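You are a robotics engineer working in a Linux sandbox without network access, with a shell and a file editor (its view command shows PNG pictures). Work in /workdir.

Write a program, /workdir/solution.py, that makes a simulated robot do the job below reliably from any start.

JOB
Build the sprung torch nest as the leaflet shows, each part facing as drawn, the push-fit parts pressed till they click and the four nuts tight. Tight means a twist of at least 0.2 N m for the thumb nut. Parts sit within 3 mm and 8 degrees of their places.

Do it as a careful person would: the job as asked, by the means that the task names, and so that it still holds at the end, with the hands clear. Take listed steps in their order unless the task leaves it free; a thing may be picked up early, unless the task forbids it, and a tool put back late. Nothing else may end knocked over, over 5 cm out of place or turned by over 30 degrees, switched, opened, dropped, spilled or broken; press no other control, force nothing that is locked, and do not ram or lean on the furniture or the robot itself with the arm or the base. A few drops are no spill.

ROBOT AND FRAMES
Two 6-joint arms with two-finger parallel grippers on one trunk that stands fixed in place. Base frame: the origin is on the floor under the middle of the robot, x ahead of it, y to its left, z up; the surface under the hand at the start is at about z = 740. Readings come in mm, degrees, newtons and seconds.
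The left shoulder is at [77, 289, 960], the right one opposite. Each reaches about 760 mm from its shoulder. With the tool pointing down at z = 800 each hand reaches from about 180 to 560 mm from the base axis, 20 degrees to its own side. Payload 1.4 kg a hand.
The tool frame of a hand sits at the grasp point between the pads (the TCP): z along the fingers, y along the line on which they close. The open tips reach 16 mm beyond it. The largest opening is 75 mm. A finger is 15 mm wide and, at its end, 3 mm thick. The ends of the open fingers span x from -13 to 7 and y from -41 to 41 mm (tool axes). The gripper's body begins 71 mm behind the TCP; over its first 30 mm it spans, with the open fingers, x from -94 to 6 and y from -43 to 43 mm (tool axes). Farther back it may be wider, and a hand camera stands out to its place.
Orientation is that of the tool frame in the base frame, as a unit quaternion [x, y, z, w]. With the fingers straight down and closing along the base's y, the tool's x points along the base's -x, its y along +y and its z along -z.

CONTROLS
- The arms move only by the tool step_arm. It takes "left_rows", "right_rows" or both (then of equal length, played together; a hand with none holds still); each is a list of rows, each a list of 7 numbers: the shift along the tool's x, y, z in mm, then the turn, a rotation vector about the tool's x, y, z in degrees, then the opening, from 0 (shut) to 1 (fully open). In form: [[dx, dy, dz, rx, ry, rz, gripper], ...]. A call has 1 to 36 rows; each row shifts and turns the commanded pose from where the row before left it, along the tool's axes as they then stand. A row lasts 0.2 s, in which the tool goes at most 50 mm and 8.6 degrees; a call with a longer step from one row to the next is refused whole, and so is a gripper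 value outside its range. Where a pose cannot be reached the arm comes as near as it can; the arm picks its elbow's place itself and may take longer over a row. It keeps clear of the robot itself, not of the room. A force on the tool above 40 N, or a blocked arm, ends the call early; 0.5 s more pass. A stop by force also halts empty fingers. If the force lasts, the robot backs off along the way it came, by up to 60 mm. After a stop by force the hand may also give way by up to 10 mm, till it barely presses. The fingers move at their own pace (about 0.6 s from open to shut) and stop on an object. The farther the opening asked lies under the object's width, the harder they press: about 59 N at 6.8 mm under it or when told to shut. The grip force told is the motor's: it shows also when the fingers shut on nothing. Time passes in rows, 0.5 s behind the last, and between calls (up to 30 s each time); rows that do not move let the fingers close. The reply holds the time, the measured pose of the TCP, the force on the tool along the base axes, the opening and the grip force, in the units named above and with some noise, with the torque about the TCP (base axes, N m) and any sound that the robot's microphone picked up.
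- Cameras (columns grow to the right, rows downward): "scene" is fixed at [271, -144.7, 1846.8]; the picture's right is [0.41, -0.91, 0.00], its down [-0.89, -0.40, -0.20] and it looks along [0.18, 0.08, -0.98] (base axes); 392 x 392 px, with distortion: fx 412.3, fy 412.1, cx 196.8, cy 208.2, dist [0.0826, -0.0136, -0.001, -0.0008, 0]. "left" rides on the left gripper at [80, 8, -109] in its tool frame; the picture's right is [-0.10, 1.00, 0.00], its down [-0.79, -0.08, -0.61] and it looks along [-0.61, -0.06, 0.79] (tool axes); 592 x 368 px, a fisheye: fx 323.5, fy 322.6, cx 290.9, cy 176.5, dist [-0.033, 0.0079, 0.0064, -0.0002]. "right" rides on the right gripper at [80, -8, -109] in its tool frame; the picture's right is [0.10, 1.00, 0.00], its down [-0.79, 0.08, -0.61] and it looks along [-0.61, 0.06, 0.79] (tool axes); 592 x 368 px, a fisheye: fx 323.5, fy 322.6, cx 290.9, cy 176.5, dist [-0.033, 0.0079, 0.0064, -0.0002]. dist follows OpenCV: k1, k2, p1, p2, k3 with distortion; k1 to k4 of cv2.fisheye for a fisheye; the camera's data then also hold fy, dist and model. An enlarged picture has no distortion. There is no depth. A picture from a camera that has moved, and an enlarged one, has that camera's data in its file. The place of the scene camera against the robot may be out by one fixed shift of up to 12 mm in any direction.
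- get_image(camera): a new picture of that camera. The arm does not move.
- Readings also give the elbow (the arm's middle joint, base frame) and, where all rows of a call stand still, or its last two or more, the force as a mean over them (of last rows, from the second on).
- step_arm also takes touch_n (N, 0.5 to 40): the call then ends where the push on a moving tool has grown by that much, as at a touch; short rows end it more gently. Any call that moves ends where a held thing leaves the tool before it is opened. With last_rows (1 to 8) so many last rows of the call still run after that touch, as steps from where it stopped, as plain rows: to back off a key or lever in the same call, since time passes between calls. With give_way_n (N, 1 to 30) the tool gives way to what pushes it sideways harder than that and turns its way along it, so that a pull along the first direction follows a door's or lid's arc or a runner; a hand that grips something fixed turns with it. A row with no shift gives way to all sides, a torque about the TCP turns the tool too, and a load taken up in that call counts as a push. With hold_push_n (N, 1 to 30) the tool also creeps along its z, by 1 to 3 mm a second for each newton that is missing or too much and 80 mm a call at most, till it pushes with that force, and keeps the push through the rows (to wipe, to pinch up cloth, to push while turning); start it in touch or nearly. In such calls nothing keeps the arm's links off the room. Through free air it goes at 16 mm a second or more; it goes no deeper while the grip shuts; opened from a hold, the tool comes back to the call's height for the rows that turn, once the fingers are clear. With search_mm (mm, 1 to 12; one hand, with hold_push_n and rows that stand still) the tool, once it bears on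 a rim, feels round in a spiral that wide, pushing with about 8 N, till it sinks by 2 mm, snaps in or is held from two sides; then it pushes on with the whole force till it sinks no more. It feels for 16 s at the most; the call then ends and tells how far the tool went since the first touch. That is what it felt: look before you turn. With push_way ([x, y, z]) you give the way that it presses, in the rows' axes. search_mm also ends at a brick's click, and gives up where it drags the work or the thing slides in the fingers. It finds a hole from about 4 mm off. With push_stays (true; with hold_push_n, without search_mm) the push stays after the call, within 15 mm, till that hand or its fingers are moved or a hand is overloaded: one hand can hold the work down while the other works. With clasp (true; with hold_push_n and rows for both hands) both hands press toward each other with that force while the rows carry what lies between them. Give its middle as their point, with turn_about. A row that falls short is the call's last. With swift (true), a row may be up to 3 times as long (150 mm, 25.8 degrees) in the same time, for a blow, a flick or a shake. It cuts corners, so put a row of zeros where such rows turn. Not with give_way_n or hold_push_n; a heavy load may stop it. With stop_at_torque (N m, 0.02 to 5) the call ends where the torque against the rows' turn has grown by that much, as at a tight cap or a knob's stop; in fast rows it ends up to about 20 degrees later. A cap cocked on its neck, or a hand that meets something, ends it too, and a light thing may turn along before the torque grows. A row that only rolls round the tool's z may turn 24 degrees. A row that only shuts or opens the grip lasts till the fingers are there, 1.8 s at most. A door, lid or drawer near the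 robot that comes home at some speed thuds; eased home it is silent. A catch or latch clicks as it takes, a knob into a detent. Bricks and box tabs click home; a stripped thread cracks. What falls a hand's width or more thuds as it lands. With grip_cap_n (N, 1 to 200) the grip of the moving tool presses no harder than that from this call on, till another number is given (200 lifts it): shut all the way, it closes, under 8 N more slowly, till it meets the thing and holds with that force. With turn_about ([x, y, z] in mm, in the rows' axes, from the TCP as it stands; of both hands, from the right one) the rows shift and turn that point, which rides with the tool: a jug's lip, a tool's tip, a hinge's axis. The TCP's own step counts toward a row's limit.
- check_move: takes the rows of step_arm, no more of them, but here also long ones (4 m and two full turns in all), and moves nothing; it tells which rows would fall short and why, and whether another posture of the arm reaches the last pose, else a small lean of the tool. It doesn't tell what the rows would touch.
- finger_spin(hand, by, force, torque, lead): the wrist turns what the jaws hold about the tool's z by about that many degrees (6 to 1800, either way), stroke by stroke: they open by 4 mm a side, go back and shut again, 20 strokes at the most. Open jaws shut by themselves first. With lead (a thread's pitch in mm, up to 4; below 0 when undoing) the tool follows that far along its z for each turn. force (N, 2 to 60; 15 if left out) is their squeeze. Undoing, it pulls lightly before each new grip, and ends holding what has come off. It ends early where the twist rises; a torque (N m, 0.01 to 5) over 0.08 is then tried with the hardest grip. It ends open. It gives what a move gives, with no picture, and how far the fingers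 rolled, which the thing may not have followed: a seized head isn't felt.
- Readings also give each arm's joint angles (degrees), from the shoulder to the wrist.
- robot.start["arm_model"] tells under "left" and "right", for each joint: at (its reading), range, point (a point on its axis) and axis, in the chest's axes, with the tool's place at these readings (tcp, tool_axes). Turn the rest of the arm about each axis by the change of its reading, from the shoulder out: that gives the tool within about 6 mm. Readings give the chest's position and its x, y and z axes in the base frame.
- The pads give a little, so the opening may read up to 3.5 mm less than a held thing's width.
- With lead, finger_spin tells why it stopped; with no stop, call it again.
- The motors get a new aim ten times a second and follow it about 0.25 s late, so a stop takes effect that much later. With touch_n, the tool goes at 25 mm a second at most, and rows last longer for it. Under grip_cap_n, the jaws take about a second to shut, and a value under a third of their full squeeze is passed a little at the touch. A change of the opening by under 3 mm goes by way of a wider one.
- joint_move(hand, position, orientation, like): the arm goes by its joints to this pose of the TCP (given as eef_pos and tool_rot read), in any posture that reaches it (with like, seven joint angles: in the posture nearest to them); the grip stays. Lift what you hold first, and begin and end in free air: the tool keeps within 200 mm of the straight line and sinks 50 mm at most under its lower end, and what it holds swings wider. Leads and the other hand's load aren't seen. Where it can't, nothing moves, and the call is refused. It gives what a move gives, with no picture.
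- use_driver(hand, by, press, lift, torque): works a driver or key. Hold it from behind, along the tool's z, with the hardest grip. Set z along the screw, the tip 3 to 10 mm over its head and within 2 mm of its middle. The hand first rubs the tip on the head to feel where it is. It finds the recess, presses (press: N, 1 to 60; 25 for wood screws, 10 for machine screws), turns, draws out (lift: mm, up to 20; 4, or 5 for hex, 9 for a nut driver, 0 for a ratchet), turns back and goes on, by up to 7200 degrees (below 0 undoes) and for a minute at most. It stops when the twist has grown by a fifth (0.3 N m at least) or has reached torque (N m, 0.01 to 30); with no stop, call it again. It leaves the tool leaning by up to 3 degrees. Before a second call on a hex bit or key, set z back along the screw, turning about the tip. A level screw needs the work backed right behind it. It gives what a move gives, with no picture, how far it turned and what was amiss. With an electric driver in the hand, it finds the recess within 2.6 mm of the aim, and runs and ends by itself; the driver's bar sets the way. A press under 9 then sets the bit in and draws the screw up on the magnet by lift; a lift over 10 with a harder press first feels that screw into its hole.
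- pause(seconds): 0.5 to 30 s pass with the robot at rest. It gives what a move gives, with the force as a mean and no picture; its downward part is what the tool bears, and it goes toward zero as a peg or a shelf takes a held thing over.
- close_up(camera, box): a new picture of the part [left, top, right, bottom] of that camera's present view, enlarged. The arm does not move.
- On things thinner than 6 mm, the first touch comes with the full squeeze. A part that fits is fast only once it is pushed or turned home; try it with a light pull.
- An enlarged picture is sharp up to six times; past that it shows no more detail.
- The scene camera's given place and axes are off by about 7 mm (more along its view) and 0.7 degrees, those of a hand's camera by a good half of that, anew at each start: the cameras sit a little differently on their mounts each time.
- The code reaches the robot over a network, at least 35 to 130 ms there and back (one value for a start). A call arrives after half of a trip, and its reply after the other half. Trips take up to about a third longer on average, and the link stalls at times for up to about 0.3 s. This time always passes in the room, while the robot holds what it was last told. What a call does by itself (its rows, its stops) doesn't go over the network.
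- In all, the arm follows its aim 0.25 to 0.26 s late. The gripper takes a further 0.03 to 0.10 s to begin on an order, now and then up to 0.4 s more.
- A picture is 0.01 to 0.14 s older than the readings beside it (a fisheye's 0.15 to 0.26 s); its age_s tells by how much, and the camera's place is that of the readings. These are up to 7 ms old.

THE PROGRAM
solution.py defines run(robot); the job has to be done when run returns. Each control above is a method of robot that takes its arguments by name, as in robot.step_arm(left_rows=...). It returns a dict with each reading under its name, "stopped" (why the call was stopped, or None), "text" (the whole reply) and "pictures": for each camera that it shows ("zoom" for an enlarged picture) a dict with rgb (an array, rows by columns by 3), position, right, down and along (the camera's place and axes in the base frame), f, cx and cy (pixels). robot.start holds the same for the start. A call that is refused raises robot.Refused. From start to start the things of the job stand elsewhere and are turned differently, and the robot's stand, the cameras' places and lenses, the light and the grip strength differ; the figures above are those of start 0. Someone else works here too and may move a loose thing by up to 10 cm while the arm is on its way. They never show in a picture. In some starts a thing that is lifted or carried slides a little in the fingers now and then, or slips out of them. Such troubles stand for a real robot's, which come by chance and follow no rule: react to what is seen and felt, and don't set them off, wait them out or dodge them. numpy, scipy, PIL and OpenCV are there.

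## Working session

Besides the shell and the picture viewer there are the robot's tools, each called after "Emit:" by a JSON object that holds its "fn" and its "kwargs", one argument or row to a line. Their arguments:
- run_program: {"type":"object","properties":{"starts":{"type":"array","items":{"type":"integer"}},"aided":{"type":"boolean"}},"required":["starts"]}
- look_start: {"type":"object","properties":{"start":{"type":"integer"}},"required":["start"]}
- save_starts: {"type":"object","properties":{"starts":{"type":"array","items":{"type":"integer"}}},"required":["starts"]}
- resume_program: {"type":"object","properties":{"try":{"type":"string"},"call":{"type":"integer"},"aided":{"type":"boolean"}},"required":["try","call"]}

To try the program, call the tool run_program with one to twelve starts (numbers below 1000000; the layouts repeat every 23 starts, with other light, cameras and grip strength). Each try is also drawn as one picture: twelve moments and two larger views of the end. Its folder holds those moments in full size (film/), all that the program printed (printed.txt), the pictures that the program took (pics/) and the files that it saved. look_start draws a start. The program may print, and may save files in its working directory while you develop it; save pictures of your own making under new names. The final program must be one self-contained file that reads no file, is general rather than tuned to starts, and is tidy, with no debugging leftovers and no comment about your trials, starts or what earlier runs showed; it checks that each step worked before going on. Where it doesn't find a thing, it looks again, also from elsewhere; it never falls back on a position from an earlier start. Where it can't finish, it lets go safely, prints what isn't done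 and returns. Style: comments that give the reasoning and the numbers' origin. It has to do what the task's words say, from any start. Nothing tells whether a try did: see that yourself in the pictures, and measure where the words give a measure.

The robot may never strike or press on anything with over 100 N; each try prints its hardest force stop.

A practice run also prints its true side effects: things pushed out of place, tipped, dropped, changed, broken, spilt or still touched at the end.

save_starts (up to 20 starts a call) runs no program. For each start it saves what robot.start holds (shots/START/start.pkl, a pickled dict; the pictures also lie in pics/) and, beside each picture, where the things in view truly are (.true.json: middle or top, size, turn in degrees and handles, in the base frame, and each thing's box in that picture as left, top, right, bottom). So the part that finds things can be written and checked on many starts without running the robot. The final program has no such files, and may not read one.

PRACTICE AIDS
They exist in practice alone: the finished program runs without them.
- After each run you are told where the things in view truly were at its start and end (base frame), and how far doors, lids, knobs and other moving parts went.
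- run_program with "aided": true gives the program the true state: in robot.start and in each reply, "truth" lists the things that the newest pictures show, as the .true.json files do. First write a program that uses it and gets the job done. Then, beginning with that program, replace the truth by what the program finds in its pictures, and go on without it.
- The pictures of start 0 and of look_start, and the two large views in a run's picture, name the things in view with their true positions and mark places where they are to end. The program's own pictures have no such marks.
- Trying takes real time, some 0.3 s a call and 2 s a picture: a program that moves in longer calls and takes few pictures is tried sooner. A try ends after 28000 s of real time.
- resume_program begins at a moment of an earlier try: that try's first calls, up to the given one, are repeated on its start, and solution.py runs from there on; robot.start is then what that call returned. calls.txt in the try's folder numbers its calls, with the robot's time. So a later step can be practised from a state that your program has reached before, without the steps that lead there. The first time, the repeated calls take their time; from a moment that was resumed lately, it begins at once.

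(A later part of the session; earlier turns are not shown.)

```bash
cd /workdir; cat src/60_world.py
```

```text
# ---------------------------------------------------------------- the bench, and plans to move things on it

class Thing:
    """A part. Its pose T is in the room's frame while it is loose, and in the base's once it is fitted."""

    def __init__(self, kind, T, fitted=False):
        self.kind, self.T, self.fitted = kind, T, fitted
        self.looked_at = False          # till then its place is rough and its facing unknown
        self.lead = 0.0                 # by how much the pictures so far prefer this facing to the opposite one
        self.home = False               # fitted and checked
        self.clicked = self.retaken = False
        self.put_by = self.staged = 0   # how often it was moved out of the way, and put down to be taken anew

    def free(self):
        """Whether any heading will do for a grasp, as far as is known."""
        return not (self.kind.faced and self.looked_at)


class Leg:
    """One carry: the arm, its grasp (by tilt and heading), the play between pads and part on the approach, the turn
    that the closing fingers give the part, and the part's pose at the end, in the base's frame if this is the last."""

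    def __init__(self, kind, arm, t, h, play, skew, end, last):
        self.arm, self.grasp, self.skew, self.end, self.last = arm, kind.grasps[t, h], skew, end, last
        self.width = kind.widths[h] if np.isfinite(kind.widths[h]) else np.nanmax(kind.widths)
        self.opening = min(arm.FULL, self.width + 2 * play)
        self.leeway = kind.leeway[0] if last else math.inf, 1 if FETCH[t] else kind.leeway[1]

    def above(self, thing, up, back):
        """The tool's pose so far above the grasp, and so far back toward the camera's side."""
        T = thing.T @ pose(yaw=self.skew) @ self.grasp
        return shifted(T, up * UP + back * unit(T[:3, 0] * [1, 1, 0]))


def parking(side):
    """High beside the shoulder, where a resting hand is out of the other's way."""
    return pose((300, 270 if side == "left" else -270, 990), attitude(0, 8))


def excess(x, scale):
    return (np.maximum(x, 0) / scale) ** 2


class Bench:
    PLAY_OPEN, PLAY_RELEASE = 6.0, 3.5      # mm between a pad and the part, before a grasp and after it
    PLAY_TURN = 8.0                         # the same while the open hand swings back round a nut
    SPOTS = np.array([(x, y, TABLE) for x in range(300, 580, 25) for y in range(-350, 351, 25)], float)
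    HOVER = 22.0                            # mm above a grasp from where the part is looked at

    def __init__(self, arms, belief):
        self.arms, self.belief = arms, belief
        self.things = []
        self.nest, self.members = BASE, []      # the shape that the cameras look for, and the parts that are in it
        self.fence = None
        self.shunned = []               # the arms and tool poses that have led to trouble with the present part
        self.sorted_out = False         # whether the loose things are known to be in nobody's way

    def where(self, thing):
        return self.belief.base() @ thing.T if thing.fitted else thing.T

    def loose(self, kind):
        return [t for t in self.things if t.kind is kind and not t.fitted]

    def seated(self, kind, seat):
        return next((t for t in self.things if t.kind is kind and t.fitted and norm(t.T[:2, 3] - seat[:2, 3]) < 9), None)

    def settle(self, thing):
        """Notes that a part is home. Once four bushes have centred the plate, all such parts
        but the springs, which sit loosely, add their edges to the nest's shape."""
        thing.home = True
        if sum(t.home and t.kind is BUSH for t in self.things) == 4:
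            self.nest, self.members = base_shape(), [t for t in self.things if t.home and t.kind not in (RED, BLUE)]
            for member in self.members:
                self.nest.join(member.kind.shape, member.T[:3, 3])

    def standing(self, skip=None):
        """Shape and pose of everything on the bench."""
        return [(self.nest, self.belief.base())] + [(t.kind.shape, self.where(t)) for t in self.things if t is not skip and t not in self.members]

    def fence_in(self):
        """Walls and other people's things lie outside the outline of the kit and the shoulders."""
        P = [arm.links.foot[:2] for arm in self.arms]
        for shape, T in [(BASE, self.belief.base())] + [(t.kind.shape, self.where(t)) for t in self.things]:
            P += list(apply(T, np.vstack(shape.skins)[::5])[:, :2])
        self.fence = ConvexHull(np.array(P)).equations.astype(np.float32)

    def beyond(self, P):
        return (P[..., :2] @ self.fence[:, :2].T + self.fence[:, 2]).max(-1)

    def gaps(self, P, skip=None, far=30.0):
        """Each point's distance from the bench and from what stands on it, up to far. Things count as
        solid down to the bench, so the way straight up from a free place is free too."""
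        flat = P.reshape(-1, 3)
        gap = np.minimum(flat[:, 2] - TABLE, far)
        for shape, T in self.standing(skip):
            prisms = np.array(shape.prisms)
            extent = (np.hypot(np.abs(prisms[:, 0]) + prisms[:, 2], np.abs(prisms[:, 1]) + prisms[:, 3]) + prisms[:, 4]).max() + far
            near = np.flatnonzero(flat[:, 2] < T[2, 3] + prisms[:, 5].max() + far)
            near = near[(np.abs(flat[near, :2] - T[:2, 3]) < extent).all(1)]
            X, Y, Z = apply(inv(T), flat[near]).T
            for x, y, hx, hy, r, top in prisms:
                aside = np.hypot(np.maximum(np.abs(X - x) - hx, 0), np.maximum(np.abs(Y - y) - hy, 0)) - r
                gap[near] = np.minimum(gap[near], np.hypot(np.maximum(aside, 0), np.maximum(Z - top, 0)))
        return gap.reshape(P.shape[:-1])

    def strain(self, arm, poses):
        """A cost for each tool pose from the arm's posture alone; infinite where it can't be taken."""
        q = arm.joints(poses)
        room, angles = Links.room(q), np.degrees(q)
        # A straight elbow places poorly, and the calibration holds best with the wrist near its middle.
        cost = 1.5 * excess(12 - room, 12) + 3 * excess(50 - angles[..., 2], 40) + excess(20 - angles[..., 2], 3)
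        cost += excess(np.abs(angles[..., 4]), 70) + excess(np.abs(angles[..., 5]), 150)
        for other, T in self.shunned:
            alike = (poses[..., :3, :3] * T[:3, :3]).sum((-1, -2)) > 1 + 2 * math.cos(math.radians(20))
            cost += 3 * (other is arm) * alike * (np.linalg.norm(poses[..., :2, 3] - T[:2, 3], axis=-1) < 40)
        # The TCP, the camera, the gripper's body and the wrist keep off the resting hand and off the trunk,
        # whose upper front corner and clearances are those at which check_move finds the robot's body in the way.
        other, spare = parking("right" if arm.side == "left" else "left")[:2, 3], np.inf
        for point, clearance in (((0, 0, 0, 1), 65), ((88, 0, -118, 1), 55), ((-44, 0, -100, 1), 105), ((-44, 0, -240, 1), 105)):
            p = poses @ np.array(point)
            trunk = np.linalg.norm(np.maximum(np.abs(p[..., :3]) - [140, 160, 850], 0), axis=-1) - clearance
            spare = np.minimum(np.minimum(spare, trunk), np.minimum(p[..., 0] - 178, np.linalg.norm(p[..., :2] - other, axis=-1) - 170))
        return np.where(np.minimum(room, spare) > 0, cost + excess(20 - spare, 10), np.inf)

    def crowding(self, arm, poses, opening, skip):
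        """A cost for each of a list of tool poses from how near the hand comes to things."""
        points = hand_points(opening, arm.side)
        P = points @ poses[:, :3, :3].transpose(0, 2, 1).astype(np.float32) + poses[:, None, :3, 3].astype(np.float32)
        # The fingertips are placed to a millimetre or two, the rest of the hand is known less well.
        need = np.minimum(10, 0.06 * np.linalg.norm(points - PINCH, axis=1))
        gaps = self.gaps(P, skip, 18)
        spare = (gaps - need).min(1)
        outside = self.beyond(P[:, ::7]).max(1)
        cost = 2 * excess(7 - spare, 7) + 4 * excess(-spare, 2) + np.clip((outside + 10) / 12, 0, 2) + excess(outside - 15, 12)
        for tube in (t for t in self.loose(TUBE) if t is not skip):     # it is tall enough to hide the fingers from the camera
            X, Y, Z, _ = np.moveaxis(inv(tube.T) @ poses @ np.linspace((*PINCH, 1), (80, 0, -109, 1), 7).T, 1, 0)
            cost += 3 * ((np.hypot(X, Y) < TUBE.radius + 8) & (Z < TUBE_TOP)).any(1)
        return np.where((gaps - 0.3 * need).min(1) > 0, cost, np.inf)

    def options(self, kind, T, rise, wanted=True, play=None, skip=None):
        """The cost of every wanted grasp [arm, tilt, heading] of a part at T, from which the hand also has
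        to rise by so much. With play, the hand's room among the things counts too."""
        poses = T @ kind.grasps
        high = poses.copy()
        high[..., 2, 3] += rise
        cost = np.array([np.maximum(self.strain(arm, poses), self.strain(arm, high)) for arm in self.arms])
        cost = np.where(wanted, cost + (excess(TILTS - 25, 30) + excess(10 - TILTS, 20))[:, None] + FETCH, np.inf)
        widths = np.where(np.isnan(kind.widths), np.nanmin(kind.widths), kind.widths)
        for (arm, own), width in itertools.product(zip(self.arms, cost), np.unique(widths) if play else ()):
            pick = np.isfinite(own) & (widths == width)
            if pick.any():
                own[pick] += self.crowding(arm, poses[pick], min(arm.FULL, width + 2 * play), skip)
        return cost

    def ways_to_take(self, thing):
        """The cost of every grasp of a loose thing, with the play between pads and part and the skew that it goes with.
        Where the arm can't square up to a far box, the closing fingers turn the box to suit them."""
        kind, best = thing.kind, None
        for skew in (0,) if kind is TUBE else (0, 5) if thing.free() else (0, 6, -6, 12, -12, 18, -18, 24, -24, 30, -30, 35, -35):
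            play = self.PLAY_OPEN + kind.radius * math.sin(math.radians(abs(skew))) * (kind in (SWITCH, SENSOR)) / 2
            take = self.options(kind, thing.T @ pose(yaw=skew), self.HOVER, np.isfinite(kind.widths) | thing.free(), play, thing)
            take += 0 if thing.free() else kind.unsure
            if best is None or take.min() < best[0].min() - 1:
                best = take, play, skew
            if best[0].min() < 8:
                break
        return best

    def hardship(self, thing):
        return self.ways_to_take(thing)[0].min()

    def effort(self, leg, thing):
        """The cost of this one grasp, where the thing now stands."""
        T = leg.above(thing, 0, 0)[None]
        return (self.strain(leg.arm, T) + self.crowding(leg.arm, T, leg.opening, thing))[0]

    def plan(self, thing, seat, hovering=None):
        """The next carry that brings a loose thing to its seat: straight there if one grasp suits both ends well,
        else to a free spot where it can be taken anew, turned or by the other arm. With no seat, it is put by for later."""
        kind, free, (take, play, skew) = thing.kind, thing.free(), self.ways_to_take(thing)
        take += [[[2 * (hovering not in (None, arm))]] for arm in self.arms]      # the other arm would have to look anew
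        if seat is None:
            cost, choice = self.stage(thing, take)
        else:
            give = self.options(kind, self.belief.base() @ seat, kind.depth + 15, (np.isfinite(kind.widths) | free) & ~FETCH, self.PLAY_RELEASE, thing)
            give += excess(TILTS - 30, 6)[:, None]      # a flat hand sees the seat edge on and misjudges how far it is
            direct = take + (give.min(2, keepdims=True) if free else give)
            a, t, h = np.unravel_index(direct.argmin(), direct.shape)
            twist = HEADINGS[give[a, t].argmin()] - HEADINGS[h] if free else 0
            cost, choice = direct.min(), (a, t, h, seat @ pose(yaw=twist), True)
            detour = 3 * 2 ** thing.staged      # another grasp costs time and is one more chance of a slip
            if cost > take.min() + give.min() + detour:
                staged, first = self.stage(thing, take, give + kind.unsure)
                if staged + detour < cost:
                    cost, choice = staged, first
        if not np.isfinite(cost):
            raise Trouble(f"no hand can bring the {kind.name} to its place")
        a, t, h, end, last = choice
        return Leg(kind, self.arms[a], t, h, play, skew, end, last)

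    def stage(self, thing, take, give=None):
        """The best carry to a free spot, with the cost of this carry and of the next. A part that is put by
        has to be in reach beside the finished nest, and leaves the middle of the bench free."""
        kind, free, put_by = thing.kind, thing.free(), give is None
        give = np.where(np.isfinite(kind.widths) & ~FETCH, kind.unsure, np.inf) + np.zeros(take.shape) if put_by else give
        ends = [c.min(2, keepdims=True) + 0 * HEADINGS if free else c for c in (take, give)]

        def both_legs(there):
            return (ends[0] + there).min() + (ends[1] + there).min()

        spots = []
        for p, room in zip(self.SPOTS, self.elbow_room(self.SPOTS, thing)):
            if room > min(kind.radius, 50) + 12 and np.isfinite(take.min()):
                there = self.options(kind, pose(p), self.HOVER)
                cramped = excess(kind.radius + 60 + put_by * kind.height / 2 - room, 40) + norm(p - thing.T[:3, 3]) / 1000
                cramped += put_by * (excess(200 - abs(p[1]), 140) + excess(230 - norm(p - self.belief.base()[:3, 3]), 30))
                spots += [(both_legs(np.roll(there, -k, 2)) + cramped, cramped, p, k) for k in range(1 if free else len(HEADINGS))]
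        best, tried = (np.inf, None), 0
        for rough, cramped, p, k in sorted(spots, key=lambda s: s[0]):
            if rough >= best[0] or tried >= (25 if best[1] else 150):
                break
            T = pose(p, yaw=HEADINGS[k])
            if self.elbow_room(apply(T, kind.shape.edges[::12, :3]), thing).min() < 12:
                continue
            tried += 1
            there = self.options(kind, T, self.HOVER, np.isfinite(ends).any(0), self.PLAY_OPEN, thing)
            if both_legs(there) + cramped < best[0]:
                a, t, h = np.unravel_index((ends[0] + there).argmin(), there.shape)
                first = take[a, t].argmin() if free else h
                best = both_legs(there) + cramped, (a, t, first, T @ pose(yaw=HEADINGS[h] - HEADINGS[first]), False)
        return best

    def holding(self, things):
        """The same bench with these things on it instead."""
        other = copy.copy(self)
        other.things, other.nest, other.members = things, BASE, []
        return other

    def in_the_way(self):
        """A loose thing that had better be put by now, or None: the nest would wall it in
        before its turn comes, or it stands where the hand must go to take another."""
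        loose = [t for t in self.things if not t.fitted]
        for thing in [] if self.sorted_out else loose:
            step = LEAFLET.index(thing.kind)
            built = [Thing(kind, seat, True) for kind in LEAFLET[:step + (len(thing.kind.seats) > 1)] for seat in kind.seats]
            # The survey's places may be 10 mm off, so the part is taken to stand that much nearer to the nest.
            nearer = Thing(thing.kind, shifted(thing.T, 10 * unit((self.belief.base() - thing.T)[:3, 3])))
            later = self.holding(built + [t for t in loose if t is not thing and LEAFLET.index(t.kind) >= step]).hardship(nearer)
            if later > 3:
                ways = [(self.hardship(thing), thing)]
                for other in loose:
                    if other.kind is not PLATE and 0 < norm((other.T - thing.T)[:3, 3]) < 220 and ways[0][0] > 6:
                        ways.append((2 + max(self.hardship(other), self.holding([t for t in self.things if t is not other]).hardship(thing)), other))
                cost, mover = min(ways, key=lambda way: way[0])
                log('  way', thing.kind.name, thing.T[:2, 3], round(later, 1), round(ways[0][0], 1), mover.kind.name, round(cost, 1))  #D
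                if cost + 2 < later and mover.put_by < 4:
                    mover.put_by += 1
                    return mover
        self.sorted_out = True
        return None

    def easiest(self, kind, seat):
        """The loose part of a kind that is best fetched for this seat, 100 mm of way counting as one point.
        One that is stuck on the seat comes first."""
        def cost(thing):
            way = norm((thing.T - self.belief.base() @ seat)[:2, 3])
            return -1 if way < 15 else min(self.hardship(thing), 99) + way / 100
        if not self.loose(kind):
            raise Missing(f"no {kind.name} is to be seen")
        return min(self.loose(kind), key=cost)

    def refuge(self, arm, thing, grip):
        """A free spot where the arm can set down the thing that it holds so."""
        ends = np.array([pose(p, yaw=yaw) for p in self.SPOTS[self.elbow_room(self.SPOTS, thing) > thing.kind.radius + 12] for yaw in HEADINGS])
        if len(ends):
            tools = ends @ inv(grip)
            cost = self.strain(arm, tools) + np.linalg.norm(tools[:, :3, 3] - arm.tool()[:3, 3], axis=1) / 300
            good = np.argsort(cost)[:150]
            cost = cost[good] + self.crowding(arm, tools[good], arm.width + 2 * self.PLAY_OPEN, thing)
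            if np.isfinite(cost.min()):
                return ends[good[cost.argmin()]]
        raise Trouble(f"there is no room to put down the {thing.kind.name}")

    def plan_strokes(self, nut):
        """The arm, the tilt and the headings, running clockwise, of the best stroke to turn a nut with."""
        top = self.where(nut)
        cost = np.maximum(*(self.options(NUT, shifted(top, -UP * down), 25, ~FETCH, self.PLAY_TURN, nut) for down in (0, 10)))
        best = (np.inf, None)
        for n in range(4, 16):
            windows = np.array([np.roll(cost, -k, 2) for k in range(n)])
            # Short strokes mean many new grips.
            score = windows.mean(0) + 0.3 * windows.max(0) + 50 / (n - 1)
            if score.min() < best[0]:
                a, t, h = np.unravel_index(score.argmin(), score.shape)
                best = score.min(), (self.arms[a], TILTS[t], HEADINGS[h] + np.linspace(10 * (n - 1), 0, 1 + math.ceil(10 * (n - 1) / 7.5)))
        if best[1] is None:
            raise Trouble("no hand has room to turn the thumb nut")
        return best[1]

    def viewpoints(self, P):
        """Arms and tool poses, best first, that look at a point from above with the fingers well short of it."""
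        turns = np.array([pose(R=attitude(h, t)) for h in HEADINGS for t in TILTS[:8]])
        found = []
        for arm, distance in itertools.product(self.arms, (240, 290, 350)):
            poses, mount = turns.copy(), arm.mount()
            poses[:, :3, 3] = P - turns[:, :3, :3] @ (mount[:3, 3] + distance * mount[:3, 2])
            cost = self.strain(arm, poses) + distance / 60 + 2 * excess(turns[:, 2, 2] + 0.97, 0.1)
            good = np.argsort(cost)[:12]
            cost = cost[good] + self.crowding(arm, poses[good], arm.FULL, None)
            found += [(c, arm, T) for c, T in zip(cost, poses[good]) if np.isfinite(c)]
        views = []
        for _, arm, T in sorted(found, key=lambda view: view[0]):
            if all(norm(T[:3, 3] - other[:3, 3]) > 70 for _, other in views):
                views.append((arm, T))
        return views

    def elbow_room(self, P, skip):
        """How far each point lies, seen from above, from the other things and inside the fence."""
        room = -self.beyond(P) + 15
        for shape, T in self.standing(skip):
            X, Y, _ = apply(inv(T), P).T
            for x, y, hx, hy, r, _ in shape.prisms:
                room = np.minimum(room, np.hypot(np.maximum(np.abs(X - x) - hx, 0), np.maximum(np.abs(Y - y) - hy, 0)) - r)
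        return room

    def route(self, arm, goal, opening, held=None, grip=None):
        """Joints, one set a row, that take the hand up, across at the lowest clear height and down to goal,
        and the row from which on the fingers are free to change to this opening."""
        widths = [arm.width] if held else np.linspace(arm.width, opening, 1 + int(abs(opening - arm.width) / 8 + 0.8))
        points = np.vstack([hand_points(width, arm.side) for width in widths])
        if held:
            r, steps = held.kind.radius, np.linspace(-1, 1, 3 + int(held.kind.radius / 5))
            disc = [(r * x, r * y, z) for x in steps for y in steps for z in (0, held.kind.height) if math.hypot(x, y) <= 1]
            points = np.vstack([points, apply(grip, disc)])
        start, last = arm.tool(), arm.joints(goal[None])[0]
        if Links.room(last) < -2:
            raise Trouble(f"a pose is out of the {arm.side} arm's reach")
        for z in np.arange(min(start[2, 3], goal[2, 3]), TABLE + 330, 15):
            tops = [shifted(T, UP * max(0, z - T[2, 3])) for T in (start, goal)]
            a, b = Links.confine(arm.joints(np.array(tops)))
            way = max(norm(tops[1][:3, 3] - tops[0][:3, 3]), 330 * np.abs(b - a).max())
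            poses = np.array([arm.tool(q) for q in np.linspace(a, b, 2 + int(way / 12))])
            # The arm cuts corners and sags on the way: it needs up to 20 mm more room between the ends.
            ends = np.minimum(np.arange(len(poses)), np.arange(len(poses))[::-1])
            if self.fence is None or (self.gaps(np.array([apply(T, points) for T in poses]), held).min(1) >= np.minimum(20, 4 + 5 * ends)).all():
                break
        up = arm.line(tops[0], 18) if tops[0][2, 3] > start[2, 3] + 1 else np.zeros((0, 6))
        down = arm.line(goal, 18, tops[1]) if tops[1][2, 3] > goal[2, 3] + 1 else last[None]
        s = np.linspace(0, 1, 3 + max(len(widths), int(way / (18 if arm.weight else 32))))[1:, None]
        return np.vstack([up, a + (b - a) * (s + s * s * (3 - 2 * s)) / 2, down]), len(up) + 2 * bool(len(up))
```

```bash
cd /workdir; sed -n 1,250p src/70_see.py
```

```text
# ---------------------------------------------------------------- finding things

def likeness(hues, hue):
    """How well colours match a part's, 0 to 1. A colour is given against the bench's as the
    logarithms of red over green, of blue over green, and of green."""
    red, blue, bright = np.moveaxis(hues, -1, 0)
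    if hue is None:                     # white: 0.06 redder than the mint bench, and no darker
        return np.clip((red - 0.02) / 0.025, 0, 1) * np.clip((bright + 0.25) / 0.2, 0, 1) * (red < 0.2) * (blue > -0.08)
    off = np.abs(wrap(np.degrees(np.arctan2(blue, red)) - hue))
    band = 7 if -90 < hue < -60 else 14         # brass and yellow lie only 10 degrees apart
    return np.clip((np.hypot(red, blue) - 0.12) / 0.15, 0, 1) * np.clip(2 - 2 * off / band, 0, 1)


def bareness(hues):
    return np.clip((0.05 - hues[..., 0]) / 0.02, 0, 1) * (np.hypot(hues[..., 0], hues[..., 1]) < 0.1)


def log_colours(view):
    L = np.log(view.rgb + 8)
    return np.dstack([L[..., 0] - L[..., 1], L[..., 2] - L[..., 1], L[..., 1]])


class Shot:
    """A hand camera's whole picture, with the posture in which it was taken."""

    def __init__(self, arm, pic):
        self.arm, self.q, self.view = arm, arm.q.copy(), View(pic)
        self.fingers = gripper_shape(arm.width), inv(arm.mount())
        self.veil = np.where(self.view.silhouette(*self.fingers, 5), 0, 1e4).astype(np.float32)     # how far each pixel can see

    def camera(self, x=None):
        return self.arm.tool(self.q, x) @ self.arm.mount(x)

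    def read(self, P, image):
        """An image's values where these points of the room show, and which of them do show."""
        Y = apply(inv(self.camera()), P)
        u = self.view.pixel(Y)
        shown = self.view.inside(u) & (Y[..., 2] > 20) & (View.sample(self.veil, u) > np.linalg.norm(Y, axis=-1))
        return View.sample(image, u), shown

    def shows(self, shape, T):
        """The share of a thing's edges that lie in the picture and not behind the hand."""
        return self.read(apply(T, shape.edges[::20, :3]), self.view.rgb)[1].mean()

    def hues(self):
        """Colours against the bench's, which fills most of the space in front of the robot.
        Brightness is taken against the bench nearby, as lamps and shadows vary it."""
        hues = log_colours(self.view)
        values, shown = self.read(plane(300, 700, -300, 300, 12, 0), hues)
        hues -= np.median(values[shown], 0)
        bare = ((np.hypot(hues[..., 0], hues[..., 1]) < 0.05) & (hues[..., 2] > -0.5)).astype(np.float32)
        hues[..., 2] -= cv2.GaussianBlur(hues[..., 2] * bare, (0, 0), 15) / (cv2.GaussianBlur(bare, (0, 0), 15) + 0.01)
        return hues

    def search(self, shape, T, span, cover=(), scales=(1,), best=2):
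        """The best fit of a large thing that may be far from T."""
        fits, cover = [], [self.fingers] + [(s, inv(self.camera()) @ W) for s, W in cover]
        for scale in scales:
            start = inv(self.camera()) @ T
            start[:3, 3] *= scale
            fits += [refine([self.view], shape, S, [30, 30, 30, 6, 6, 6], cover, 8) for S in slide(self.view, shape, start, span, cover, best)]
        return max(fits, key=lambda f: f.share)


def plane(x0, x1, y0, y1, step, height):
    X, Y = np.meshgrid(np.arange(x0, x1, step), np.arange(y0, y1, step), indexing="ij")
    return np.stack([X, Y, np.full(X.shape, TABLE + height)], -1)


class Map:
    """The bench from above as a set of pictures shows it, as far as the arms reach."""
    CELL = 4.0
    AREA = (200, 840, -540, 440, CELL)

    def __init__(self, shots):
        self.shots, self.grid = shots, plane(*self.AREA, 0)
        self.hues, self.layers = [s.hues() for s in shots], {}

    def hide(self, shape, T):
        """What lies behind a large thing is unknown, not absent."""
        for shot in self.shots:
            S = inv(shot.camera()) @ T
            nearest = np.linalg.norm(apply(S, np.vstack(shape.skins)), axis=1).min()
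            np.minimum(shot.veil, nearest, out=shot.veil, where=shot.view.silhouette(shape, S, 2))
        self.layers = {}

    def layer(self, height, measure):
        """The mean of a measure of colour over the pictures that show each cell; near ones count more."""
        if height not in self.layers:
            P = self.grid + UP * height
            reads = [s.read(P, hues) for s, hues in zip(self.shots, self.hues)]
            self.layers[height] = [(values, shown * 300 ** 2 / ((P - s.camera()[:3, 3]) ** 2).sum(-1))
                                   for s, (values, shown) in zip(self.shots, reads)]
        seen = self.layers[height]
        return (sum(measure(values) * w for values, w in seen) / (sum(w for _, w in seen) + 0.15)).astype(np.float32)

    def mean_over(self, layer, inside):
        """The layer's mean over the region inside(x, y) round each cell."""
        k = np.arange(-38, 39) * self.CELL
        region = inside(*np.meshgrid(k, k, indexing="ij")).astype(np.float32)
        return cv2.filter2D(layer, -1, region / region.sum(), borderType=cv2.BORDER_CONSTANT)

    @staticmethod
    def peaks(score, apart, most):
        tops = np.argwhere(score >= cv2.dilate(score, np.ones((apart, apart))))
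        return sorted(map(tuple, tops), key=lambda k: -score[k])[:most]

    def slabs(self, most):
        """Likely poses of the base and the plate: dark oblongs with bright bench round them."""
        dark = self.layer(8, lambda hues: np.clip(-(hues[..., 2] + 0.35) / 0.15, -1, 1))
        yaws, scores = np.arange(0, 180, 6), []
        for yaw in np.radians(yaws):
            def out(x, y):
                return np.maximum(np.abs(x * math.cos(yaw) + y * math.sin(yaw)) - 105, np.abs(y * math.cos(yaw) - x * math.sin(yaw)) - 50)
            scores.append(self.mean_over(dark, lambda x, y: out(x, y) < 0) - self.mean_over(dark, lambda x, y: np.abs(out(x, y) - 24) < 12))
        scores = np.array(scores)
        return [pose(self.grid[k], yaw=yaws[scores[(slice(None), *k)].argmax()]) for k in self.peaks(scores.max(0), 19, most)]

    def candidates(self, kind):
        """Likely places of a small part, best first: its colour stands there at all its heights,
        has bare bench round it and has the part's outline."""
        r, white = min(kind.radius, np.nanmin(kind.widths) / 2 + 2), kind.hue is None
        inner = r - 7 if kind is RING else 0
        heights = {TUBE: (12, 22, 45, 70), BUSH: (12,), SWITCH: (6, 12)}.get(kind, [z for z in (6, 12, 22) if z < kind.height])
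        layers = [self.layer(z, lambda hues: likeness(hues, kind.hue)) for z in heights]
        score = np.min([self.mean_over(m, lambda x, y: (np.hypot(x, y) >= inner) & (np.hypot(x, y) <= r)) for m in layers], 0)

        def round_about(layer, way=0, wide=180):
            return self.mean_over(layer, lambda x, y: (np.abs(np.hypot(x, y) - kind.radius - 13) < 6)
                                  & (np.abs(wrap(np.degrees(np.arctan2(y, x)) - way)) <= wide))
        # A wall or a neighbour may fill a quarter of the surroundings.
        alike = np.sort([round_about(layers[0], way, 23) for way in range(0, 360, 45)], 0)[:6].mean(0)
        bare = round_about(self.layer(6, bareness)) / (round_about(self.layer(6, lambda hues: 1)) + 0.01)
        score = (score - alike * (1.5 if kind is BUSH else 0.5)) * np.clip((bare - 0.15) / 0.3, 0, 1)
        # The look-alikes (another kit's caps and washers, the walls, the leaflet) match by a little less than this.
        least = {RED: 0.68, BLUE: 0.68, RING: 0.6, TUBE: 0.52, BUSH: 0.61}.get(kind, 0.3)
        found = [((self.edge_match if white else self.colour_match)(kind, pose(self.grid[k])), k)
                 for k in self.peaks(score, 1 + 2 * int(kind.radius / 3), len(kind.seats) + 4 + 7 * white) if score[k] > (0.3 if white else 0.18)]
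        log(kind.name, [(round(float(m), 2), round(float(score[k]), 2), self.grid[k][:2]) for m, k in found])  #D
        return [pose(self.grid[k]) for match, k in sorted(found, key=lambda c: -c[0] ** 2 * score[c[1]]) if match > least]

    def showing(self, kind, T):
        """The pictures in which a part at T would show, nearest first, each with its pose, its pixels and the hidden ones."""
        for shot, hues in sorted(zip(self.shots, self.hues), key=lambda pair: norm((pair[0].camera() - T)[:3, 3])):
            S = inv(shot.camera()) @ T
            mask, hidden = shot.view.silhouette(kind.shape, S), shot.veil < norm(apply(S, UP * kind.height / 2))
            if mask.sum() >= 60 and (mask & hidden).sum() < 0.25 * mask.sum():
                yield shot, hues, S, mask, hidden

    def edge_match(self, kind, T):
        """The share of a white part's edges that the best two pictures show; its colour is also the walls'."""
        shares = []
        for shot, _, S, _, _ in itertools.islice((s for s in self.showing(kind, T) if s[0].shows(kind.shape, T) > 0.6), 4):
            near = slide(shot.view, kind.shape, S, 8, [shot.fingers])[0]
            shares.append(refine([shot.view], kind.shape, near, [8, 8, 2, 1, 1, 0.1], [shot.fingers], 2, S).share)
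        return float(np.mean(sorted(shares + [0.35])[-2:]))

    def colour_match(self, kind, T):
        """The intersection over the union of a part's outline with its colour, in the best three pictures."""
        scores = []
        for shot, hues, _, mask, hidden in self.showing(kind, T):
            x, y, w, h = cv2.boundingRect(mask.astype(np.uint8))
            window = np.s_[max(0, y - 7):y + h + 7, max(0, x - 7):x + w + 7]
            colour = ((likeness(hues[window], kind.hue) > 0.4) & ~hidden[window]).astype(np.float32)
            common = cv2.matchTemplate(colour, mask[y:y + h, x:x + w].astype(np.float32), cv2.TM_CCORR).max()
            scores.append(common / (mask.sum() + colour.sum() - common))
        return float(np.mean(sorted(scores)[-3:])) if scores else 0.3


class Eyes:
    # Viewpoints for the left hand (place, heading, tilt), mirrored for the right. They stay 190 mm over
    # the bench and no farther out than the shoulders, as nothing is known yet of walls or tall things.
    TOUR = [((300, 240, 950), 0, 3), ((480, 240, 965), 0, 15), ((430, 170, 930), -45, 25), ((490, 60, 965), -15, 22), ((330, 50, 950), -15, 8)]
    DETOUR = [((275, 110, 930), -15, -8), ((400, 130, 930), 45, 8), ((510, 150, 930), 25, 20), ((515, 240, 930), -15, 14),
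              ((420, 270, 935), -30, 0), ((330, 250, 930), -70, 0)]

    def __init__(self, robot, arms, bench, go):
        self.robot, self.arms, self.bench, self.belief, self.go = robot, arms, bench, bench.belief, go
        self.lens = {arm: View(robot.start["pictures"][arm.side]) for arm in arms}

    def shot(self, arm):
        return Shot(arm, arm.listen(self.robot.get_image(camera=arm.side))["pictures"][arm.side])

    def zoom(self, arm, P, margin):
        """An enlarged picture of these points of the room; 100 pixels give the most detail there is."""
        lens = self.lens[arm]
        u = lens.pixel(apply(inv(arm.camera()), P))
        side = int(np.clip(np.ptp(u, axis=0).max() + 2 * margin, 100, lens.size[1]))
        left, top = np.clip((u.min(0) + u.max(0) - side) / 2, 0, lens.size - side).astype(int).tolist()
        return View(arm.listen(self.robot.close_up(camera=arm.side, box=[left, top, left + side, top + side]))["pictures"]["zoom"])

    def cover(self, arm, skip=None, held=None, grip=None):
        """What may stand in front of a thing, in the camera's frame."""
        C = inv(arm.camera())
        others = [(shape, C @ T) for shape, T in self.bench.standing(held) if shape is not skip[0] or norm((T - skip[1])[:3, 3]) > 10]
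        others = [(shape, T) for shape, T in others if norm(T[:3, 3]) < norm((C @ skip[1])[:3, 3]) + 130]
        return others + [(gripper_shape(arm.width), inv(arm.mount()))] + ([(held.kind.shape, inv(arm.mount()) @ grip)] if held else [])

    def tour(self, views):
        shots = []
        for arm, side in zip(self.arms, (1, -1)):
            for (x, y, z), heading, tilt in views:
                self.go(arm, pose((x, side * y, z), attitude(side * heading, tilt)), arm.FULL)
                shots.append(self.shot(arm))
        return shots

    def survey(self):
        """Calibrates both arms and finds the kit."""
        for arm in self.arms:
            view, fingers, T = self.lens[arm], gripper_shape(arm.width), inv(arm.mount())
            fits = [refine([view], fingers, S, [5, 5, 5, 0.3, 0.3, 0.3], (), 8, T) for S in slide(view, fingers, T, 35, (), 4)]
            self.belief.learn(lambda x: inv(arm.mount(x)), max(fits, key=lambda f: f.share))
        shots = self.tour(self.TOUR)
        if not self.calibrate(shots):
            shots += self.tour(self.DETOUR)
            if not self.calibrate(shots):
                raise Trouble("the nest base is not to be seen")
        self.find_front(shots)
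        if not self.take_stock(shots):
            self.take_stock(shots + self.tour(self.DETOUR))

    def survey_again(self, near=None):
        """Finds the nest and the loose parts anew, after something was not where it had been, near this point."""
        shots = []
        for arm, T in [] if near is None else self.bench.viewpoints(near)[:3]:
            self.go(arm, T, arm.FULL)
            shots.append(self.shot(arm))
        shots += self.tour(self.TOUR)
        self.find_nest(shots)
        known = [t for t in self.bench.things if not t.fitted]
        self.bench.things[:] = [t for t in self.bench.things if t.fitted]
        if not self.take_stock(shots, known):
            self.take_stock(shots + self.tour(self.DETOUR))

    def find_nest(self, shots):
        """Looks for the nest where it was, then up to 110 mm round about."""
        shape, W = self.bench.nest, self.belief.base()
        shots = sorted(shots, key=lambda s: -s.shows(shape, W))[:2]
        for moves in [(0, 0, 0)], itertools.product((-75, 0, 75), (-75, 0, 75), (-15, 0, 15)):
            fits = []
            for x, y, yaw in moves:
                B = W @ pose((x, y, 0), yaw=yaw)
                cover = [(t.kind.shape, B @ t.T) for t in self.bench.things if t.fitted and t not in self.bench.members]
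                fits += [(shot, shot.search(shape, B, 45, cover, best=1)) for shot in shots]
            shot, fit = max(fits, key=lambda f: f[1].share * f[0].shows(shape, f[0].camera() @ f[1].T))
            B = shot.camera() @ fit.T
            log('nest', round(fit.share, 2), mmdeg(inv(W) @ B))  #D
            # The plate hides many of the base's edges, so a poorer match counts if it lies where the nest was.
            if fit.share > min(0.5, 0.3 + 0.01 * norm((B - W)[:3, 3])):
                self.belief.put_base(B, (5, 5, 0.03))
```

```bash
cd /workdir; sed -n 251,484p src/70_see.py
```

```text
                return

    def learn_base(self, shot, fit, gate=40.0):
        return self.belief.learn(lambda x: inv(shot.camera(x)) @ self.belief.base(x), fit, gate)

    def calibrate(self, shots):
        """The base is a known shape on a level bench: each picture of it tells how that arm errs."""
        starts = []
        for arm in self.arms:
            own = [s for s in shots if s.arm is arm]
            tries = [(s, s.search(BASE, T, 40, scales=(0.93, 1, 1.07), best=1)) for T in Map(own).slabs(2)
                     for s in sorted(own, key=lambda s: -s.shows(BASE, T))[:2]]
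            starts.append(max(tries, key=lambda t: t[1].share * t[0].shows(BASE, t[0].camera() @ t[1].T)))
        log('first fits', [f.share for _, f in starts])  #D
        if min(fit.share for _, fit in starts) < 0.6:           # the plate matches the base's edges by 0.45
            return False
        self.belief.put_base(starts[0][0].camera() @ starts[0][1].T, Belief.LOOSE)
        for first, fit in starts:
            if abs(wrap(yaw_of(first.camera() @ fit.T) - yaw_of(self.belief.base()))) > 90:
                fit = first.search(BASE, first.camera() @ fit.T @ pose(yaw=180), 4, best=1)
            self.learn_base(first, fit)
            for shot in sorted((s for s in shots if s.arm is first.arm and s is not first), key=lambda s: -s.shows(BASE, self.belief.base())):
                self.belief.fade(shot.arm, math.inf)
                if shot.shows(BASE, self.belief.base()) > 0.6:
                    fit = shot.search(BASE, self.belief.base(), 25)
                    if fit.share > 0.55:
                        self.learn_base(shot, fit)
                    log('  base', shot.arm.side, round(fit.share, 2), round(self.belief.surprise))  #D
            self.belief.fade(first.arm, math.inf)
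        return True

    def find_front(self, shots):
        """The front is the long side with the white label in its middle."""
        scores = []
        for B in (self.belief.base(), self.belief.base() @ pose(yaw=180)):
            ratios = []
            for shot in shots:
                eye = apply(inv(B), shot.camera()[:3, 3]) - [0, -52, 8]
                values, shown = shot.read(apply(B, [(x, -52, z) for x in np.linspace(-80, 80, 41) for z in (5, 8, 11)]), shot.view.tint[..., 0].copy())
                if -eye[1] > 0.25 * norm(eye) and shown.mean() > 0.9:
                    values = values.reshape(41, 3).max(1)
                    ratios.append(np.median(values[15:26]) / np.median(np.r_[values[:8], values[-8:]]))
            scores.append(max(ratios) if ratios else 1.4)       # a side not seen may well be the one
        log('front', scores)  #D
        if scores[1] > scores[0]:
            self.belief.x[50] += math.pi

    def find_plate(self, chart):
        fits = []
        for T in chart.slabs(3):
            if norm(T[:3, 3] - self.belief.base()[:3, 3]) > 80:
                for shot in sorted(chart.shots, key=lambda s: -s.shows(PLATE.shape, T) / norm(s.camera()[:3, 3] - T[:3, 3]) ** 0.5)[:2]:
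                    fits += [(shot, shot.search(PLATE.shape, T @ pose(yaw=a), 12, best=1)) for a in (0, 180)]
        shot, fit = max(fits, key=lambda f: f[1].share, default=(None, Fit(None)))
        if fit.share < 0.45:
            return []
        W = shot.camera() @ fit.T
        return [pose((*W[:2, 3], TABLE), yaw=yaw_of(W) + (0 if big_boss_side(shot.view, fit.T) > 0 else 180))]

    def take_stock(self, shots, known=()):
        """Enters the parts that these pictures show and that aren't listed yet. Those known from
        before stay where they were unless the pictures show enough others. True if none is missing."""
        chart, things = Map(shots), self.bench.things
        for shape, T in self.bench.standing():
            chart.hide(shape, T)
        for kind in (PLATE, TUBE, RING, SENSOR, SWITCH, BUFFER, RED, BLUE, NUT, BUSH):      # large ones hide small ones
            missing = len(kind.seats) - sum(t.kind is kind for t in things)
            found = [Thing(kind, T) for T in ([] if not missing else self.find_plate(chart) if kind is PLATE else chart.candidates(kind))]
            for thing in found + [t for t in known if t.kind is kind]:
                T = thing.T
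                if missing and (self.bench.gaps(T[None, :3, 3] + UP * 12)[0] > 8 or T[2, 3] > TABLE + 10):
                    things.append(thing)
                    thing.looked_at |= kind is PLATE
                    missing -= 1
                    if kind.radius > 19:
                        chart.hide(kind.shape, T)
        self.bench.fence_in()
        self.bench.sorted_out = False
        log('stock', [(t.kind.name, t.T[:2, 3]) for t in things])  #D
        return len(things) == sum(len(kind.seats) for kind in LEAFLET)

    def locate(self, arm, thing):
        """Measures a loose thing that the hand hovers over. False if it isn't where it should be."""
        kind, C = thing.kind, arm.camera()
        prior, cover = inv(C) @ thing.T, self.cover(arm, (kind.shape, thing.T))
        rough = 1 if not thing.looked_at else 0.5
        if kind is PLATE:
            view = self.shot(arm).view
        else:
            view = self.zoom(arm, apply(thing.T, np.vstack(kind.shape.skins)), 36 * rough)
        span = 32 * rough * view.focal[0] / View.BARE
        starts = []
        for yaw in range(0, 360, 15) if kind in (SWITCH, SENSOR) and not thing.looked_at else (0,):
            for scale in (0.95, 1, 1.05) if kind.round and not thing.looked_at else (1,):
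                T = prior @ pose(yaw=yaw)
                T[:3, 3] *= scale
                starts += [(S, score, T) for S, score in slide(view, kind.shape, T, span, cover[-1:], 1, True, 18)]
        slack = [15, 15, 3, 1, 1, 10 if kind in (SWITCH, SENSOR, PLATE) else 0.1]
        fits = [refine([view], kind.shape, S, slack, cover, 4, pose(prior[:3, 3], T[:3, :3])) for S, _, T in sorted(starts, key=lambda s: -s[1])[:8]]
        fit = max(fits, key=lambda f: f.share)
        lead = 0
        if kind in (SWITCH, SENSOR):    # their cases look alike from both ends; the roller or the connector decides
            turned = refine([view], kind.shape, fit.T @ pose(yaw=180), slack, cover, 2)
            lead = fit.share - turned.share + thing.lead * thing.looked_at
            lead += lamp(view, fit.T) - lamp(view, turned.T) if kind is SENSOR else 0
            log('  facing', round(fit.share, 2), round(turned.share, 2), round(lead, 2))  #D
            fit = fit if lead > 0 else turned
        W = C @ fit.T
        log('locate', kind.name, np.array([f.share for f in fits]), W[:3, 3] - thing.T[:3, 3], 'z', round(W[2, 3] - TABLE, 1), 'yaw', round(yaw_of(W)), 'lean', round(lean_of(W), 1))  #D
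        show('locate', view, [(kind.shape, fit.T, cover)], dict(kind=kind.name, C=C, prior=prior, T=fit.T, width=arm.width, mount=arm.mount()))  #D
        # A neighbour of another size fits only above or below the bench.
        if fit.share < 0.4 or abs(W[2, 3] - thing.T[2, 3]) > 8 or lean_of(W) > 5:
            return False
        thing.T = pose(W[:3, 3], yaw=yaw_of(W) if kind in (SWITCH, SENSOR, PLATE) else yaw_of(thing.T))
        thing.looked_at, thing.lead = True, abs(lead)
        return True

    def inspect(self, thing):
        """Measures a loose thing from high above, where the tube's slot shows whichever way it faces. False if it isn't found."""
        kind, votes, edges = thing.kind, np.zeros(360), thing.kind.shape.edges[:, :3]
        for arm, T in self.bench.viewpoints(thing.T[:3, 3] + UP * 0.55 * kind.height)[:4]:
            self.go(arm, T, arm.FULL)
            thing.looked_at = False
            if not self.locate(arm, thing):
                continue
            if kind is not TUBE:
                return True
            view, prior = self.zoom(arm, apply(thing.T, edges[edges[:, 2] > 100]), 10), inv(arm.camera()) @ thing.T
            fits = [refine([view], kind.shape, S, [5, 5, 5, 1, 1, 0.1], (), 1.5) for S in [prior] + slide(view, kind.shape, prior, 24, (), 2)]
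            votes += np.roll(notches(view, max(fits, key=lambda f: f.share).T), round(yaw_of(thing.T)))
            best = votes.argmax()
            rival = np.roll(votes, -best)[12:-12].max()
            log('slot', best, round(votes[best], 1), round(rival, 1))  #D
            if votes[best] > 4 + 2.5 * rival:
                thing.T = pose(thing.T[:3, 3], yaw=best)
                return True
        return False

    def in_hand(self, arm, thing, grip, views=None, touching=False):
        """Where the held thing sits in the tool's frame; it may have slid between the pads."""
        kind, M = thing.kind, inv(arm.mount())
        views = views or [self.shot(arm).view if kind is PLATE else self.zoom(arm, apply(arm.tool() @ grip, np.vstack(kind.shape.skins)), 12)]
        cover, prior = [(gripper_shape(arm.width), M)], M @ grip
        if kind is PLATE:
            fit = find_near(views[-1], kind.shape, prior, [10, 10, 10, 4, 4, 4], cover)
        else:
            fits = []
            for slid in np.arange(0, kind.height / 3, 6):       # the longer the part, the farther it can slide along the fingers
                starts = [middle := shifted(prior, slid * M[:3, 2])]
                for scale in (0.97, 1, 1.03):
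                    starts += slide(views[0], kind.shape, pose(scale * middle[:3, 3], prior[:3, :3]), 9 * views[0].focal[0] / View.BARE, cover, 2, steps=14)
                # The part stood upright when it was grasped, which tells its lean better than a grazing view does.
                # Only the tube is long enough to show the lean that comes with a slide.
                lean, reach = (3, 5) if slid and kind is TUBE else (0.5, 2)
                fits += [refine(views, kind.shape, S, [3, 3, 3, lean, lean, 0.5], cover, reach, middle) for S in starts]
                fit = max(fits, key=lambda f: f.share - 0.012 * min(10, norm((f.T - prior)[:3, 3])))
                if fit.share > 0.62:
                    break
            # A socket's edges spoil the measure of distance, so the old one stands unless the part has slid.
            if touching and norm(np.cross(unit(prior[:3, 3]), fit.T[:3, 3])) < 1.2:
                fit.T[:3, 3] *= norm(prior[:3, 3]) / norm(fit.T[:3, 3])
        log('in hand', kind.name, round(fit.share, 2), mmdeg(inv(grip) @ inv(M) @ fit.T))  #D
        show('hand', views[0], [(kind.shape, fit.T, cover)], dict(kind=kind.name, C=arm.camera(), prior=M @ grip, T=fit.T, width=arm.width, mount=arm.mount()))  #D
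        return inv(M) @ fit.T if fit.share > 0.35 else None

    def sight(self, arm, spot, held=None, grip=None, touching=False):
        """Measures the nest from where the hand is, with a close look at these points of it.
        Gives the pictures and the held thing's pose in the tool's frame."""
        arm.rest()
        shot, W, shape = self.shot(arm), self.belief.base(), self.bench.nest
        P = apply(W, spot)
        if held and held.kind is not PLATE:
            skin = np.vstack(held.kind.shape.skins)
            P = np.vstack([P, apply(arm.tool() @ grip, skin[skin[:, 2] < 40])])
        views = [self.zoom(arm, P, 12), shot.view]
        if held:
            grip = self.in_hand(arm, held, grip, views if held.kind.radius > 19 else views[:1], touching)
            if grip is None:
                raise Missing(f"the {held.kind.name} is not as it was between the fingers")
        cover, prior = self.cover(arm, (shape, W), held, grip), inv(arm.camera()) @ W
        fit = find_near(shot.view, shape, prior, [6, 6, 4, 1.5, 1.5, 1.5], cover)
        fit = max((refine(views, shape, fit.T, [6, 6, 4, 1.5, 1.5, 1.5], cover, reach, prior) for reach in (1.2, 3)), key=lambda f: f.share)
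        log('sight', round(fit.share, 2), mmdeg(inv(prior) @ fit.T))  #D
        show('sight', views[1], [(shape, fit.T, cover)], dict(T=fit.T)); show('sightz', views[0], [(shape, fit.T, cover)])  #D
        # Dark edges on dark leave a true match as low as 0.35; a false one that good lies farther off.
        if fit.share < 0.3 + 0.01 * norm((fit.T - prior)[:3, 3]):
            raise Missing("the nest is not where it was")
        self.belief.loosen(0.3, 0.1)
        self.learn_base(shot, fit, math.inf)
        log('  surprise', round(self.belief.surprise), mmdeg(inv(inv(arm.camera()) @ self.belief.base()) @ fit.T))  #D
        return views, grip

    def examine(self, arm, thing):
        """How far a fitted part is from where it should be, as a pose in its own frame; None if it isn't there."""
        kind = thing.kind
        views, _ = self.sight(arm, apply(thing.T, np.vstack(kind.shape.skins)))
        views = views if kind.radius > 19 else views[:1]
        prior, cover = inv(arm.camera()) @ self.bench.where(thing), self.cover(arm, (kind.shape, self.bench.where(thing)))
        fits = []
        for aside in (1.5 if kind is PLATE else 0.4, 2.0):      # at first the post or socket is trusted to centre it
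            for z in (0, -2, 2, 4, 6.5):
                S = prior @ pose(UP * z)
                S = slide(views[0], kind.shape, S, 6 * views[0].focal[0] / View.BARE, cover, steps=14)[0] if aside == 2 else S
                fits.append(refine(views, kind.shape, S, [aside, aside, 4, 1, 1, 0.1 if kind.round else 1.5], cover, 2.5, prior))
            fit = max(fits, key=lambda f: f.share)
            if fit.share > 0.6:
                break
        log('examine', kind.name, round(fit.share, 2), mmdeg(inv(prior) @ fit.T))  #D
        show('examine', views[0], [(kind.shape, fit.T, cover)], dict(kind=kind.name, C=arm.camera(), prior=prior, T=fit.T, width=arm.width, mount=arm.mount()))  #D
        return inv(prior) @ fit.T if fit.share > 0.4 else None


def big_boss_side(view, T):
    """Positive if the plate's wider boss is at +x of its pose T: only it is bright 19.5 mm from its middle."""
    a = np.linspace(0, 2 * math.pi, 24, endpoint=False)
    ring = np.c_[19.5 * np.cos(a), 19.5 * np.sin(a), np.full(24, 16.5)]
    right, left = (View.sample(view.tint, view.pixel(apply(T, ring + [x, 0, 0])))[:, 0] for x in (52, -52))
    return np.percentile(right, 30) - np.percentile(left, 30)


def lamp(view, T):
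    """How red the sensor's yellow top is where its pose T puts the lamp, beside the connector's end."""
    rgb = View.sample(view.rgb, view.pixel(apply(T, plane(-11.5, -6, -17.5, -12, 0.5, 17.2 - TABLE))))
    return np.percentile((rgb[..., 0] - rgb[..., 1]) / (rgb[..., 0] + rgb[..., 1] + 16), 90)


def notches(view, T):
    """For each whole degree of the tube's turn from its pose T, how well the rim shows the slot there:
    the rim's even colour breaks off and comes back 35 degrees on."""
    a = np.radians(np.arange(360))
    rim = np.mean([View.sample(view.tint, view.pixel(apply(T, np.c_[r * np.sin(a), -r * np.cos(a), np.full(360, TUBE_TOP)])))
                   for r in (18.8, 19.3, 19.8)], 0)
    step = np.linalg.norm(np.roll(rim, -2, 0) - np.roll(rim, 2, 0), axis=1)
    return np.sqrt(np.roll(step, 17) * np.roll(step, -17))
```

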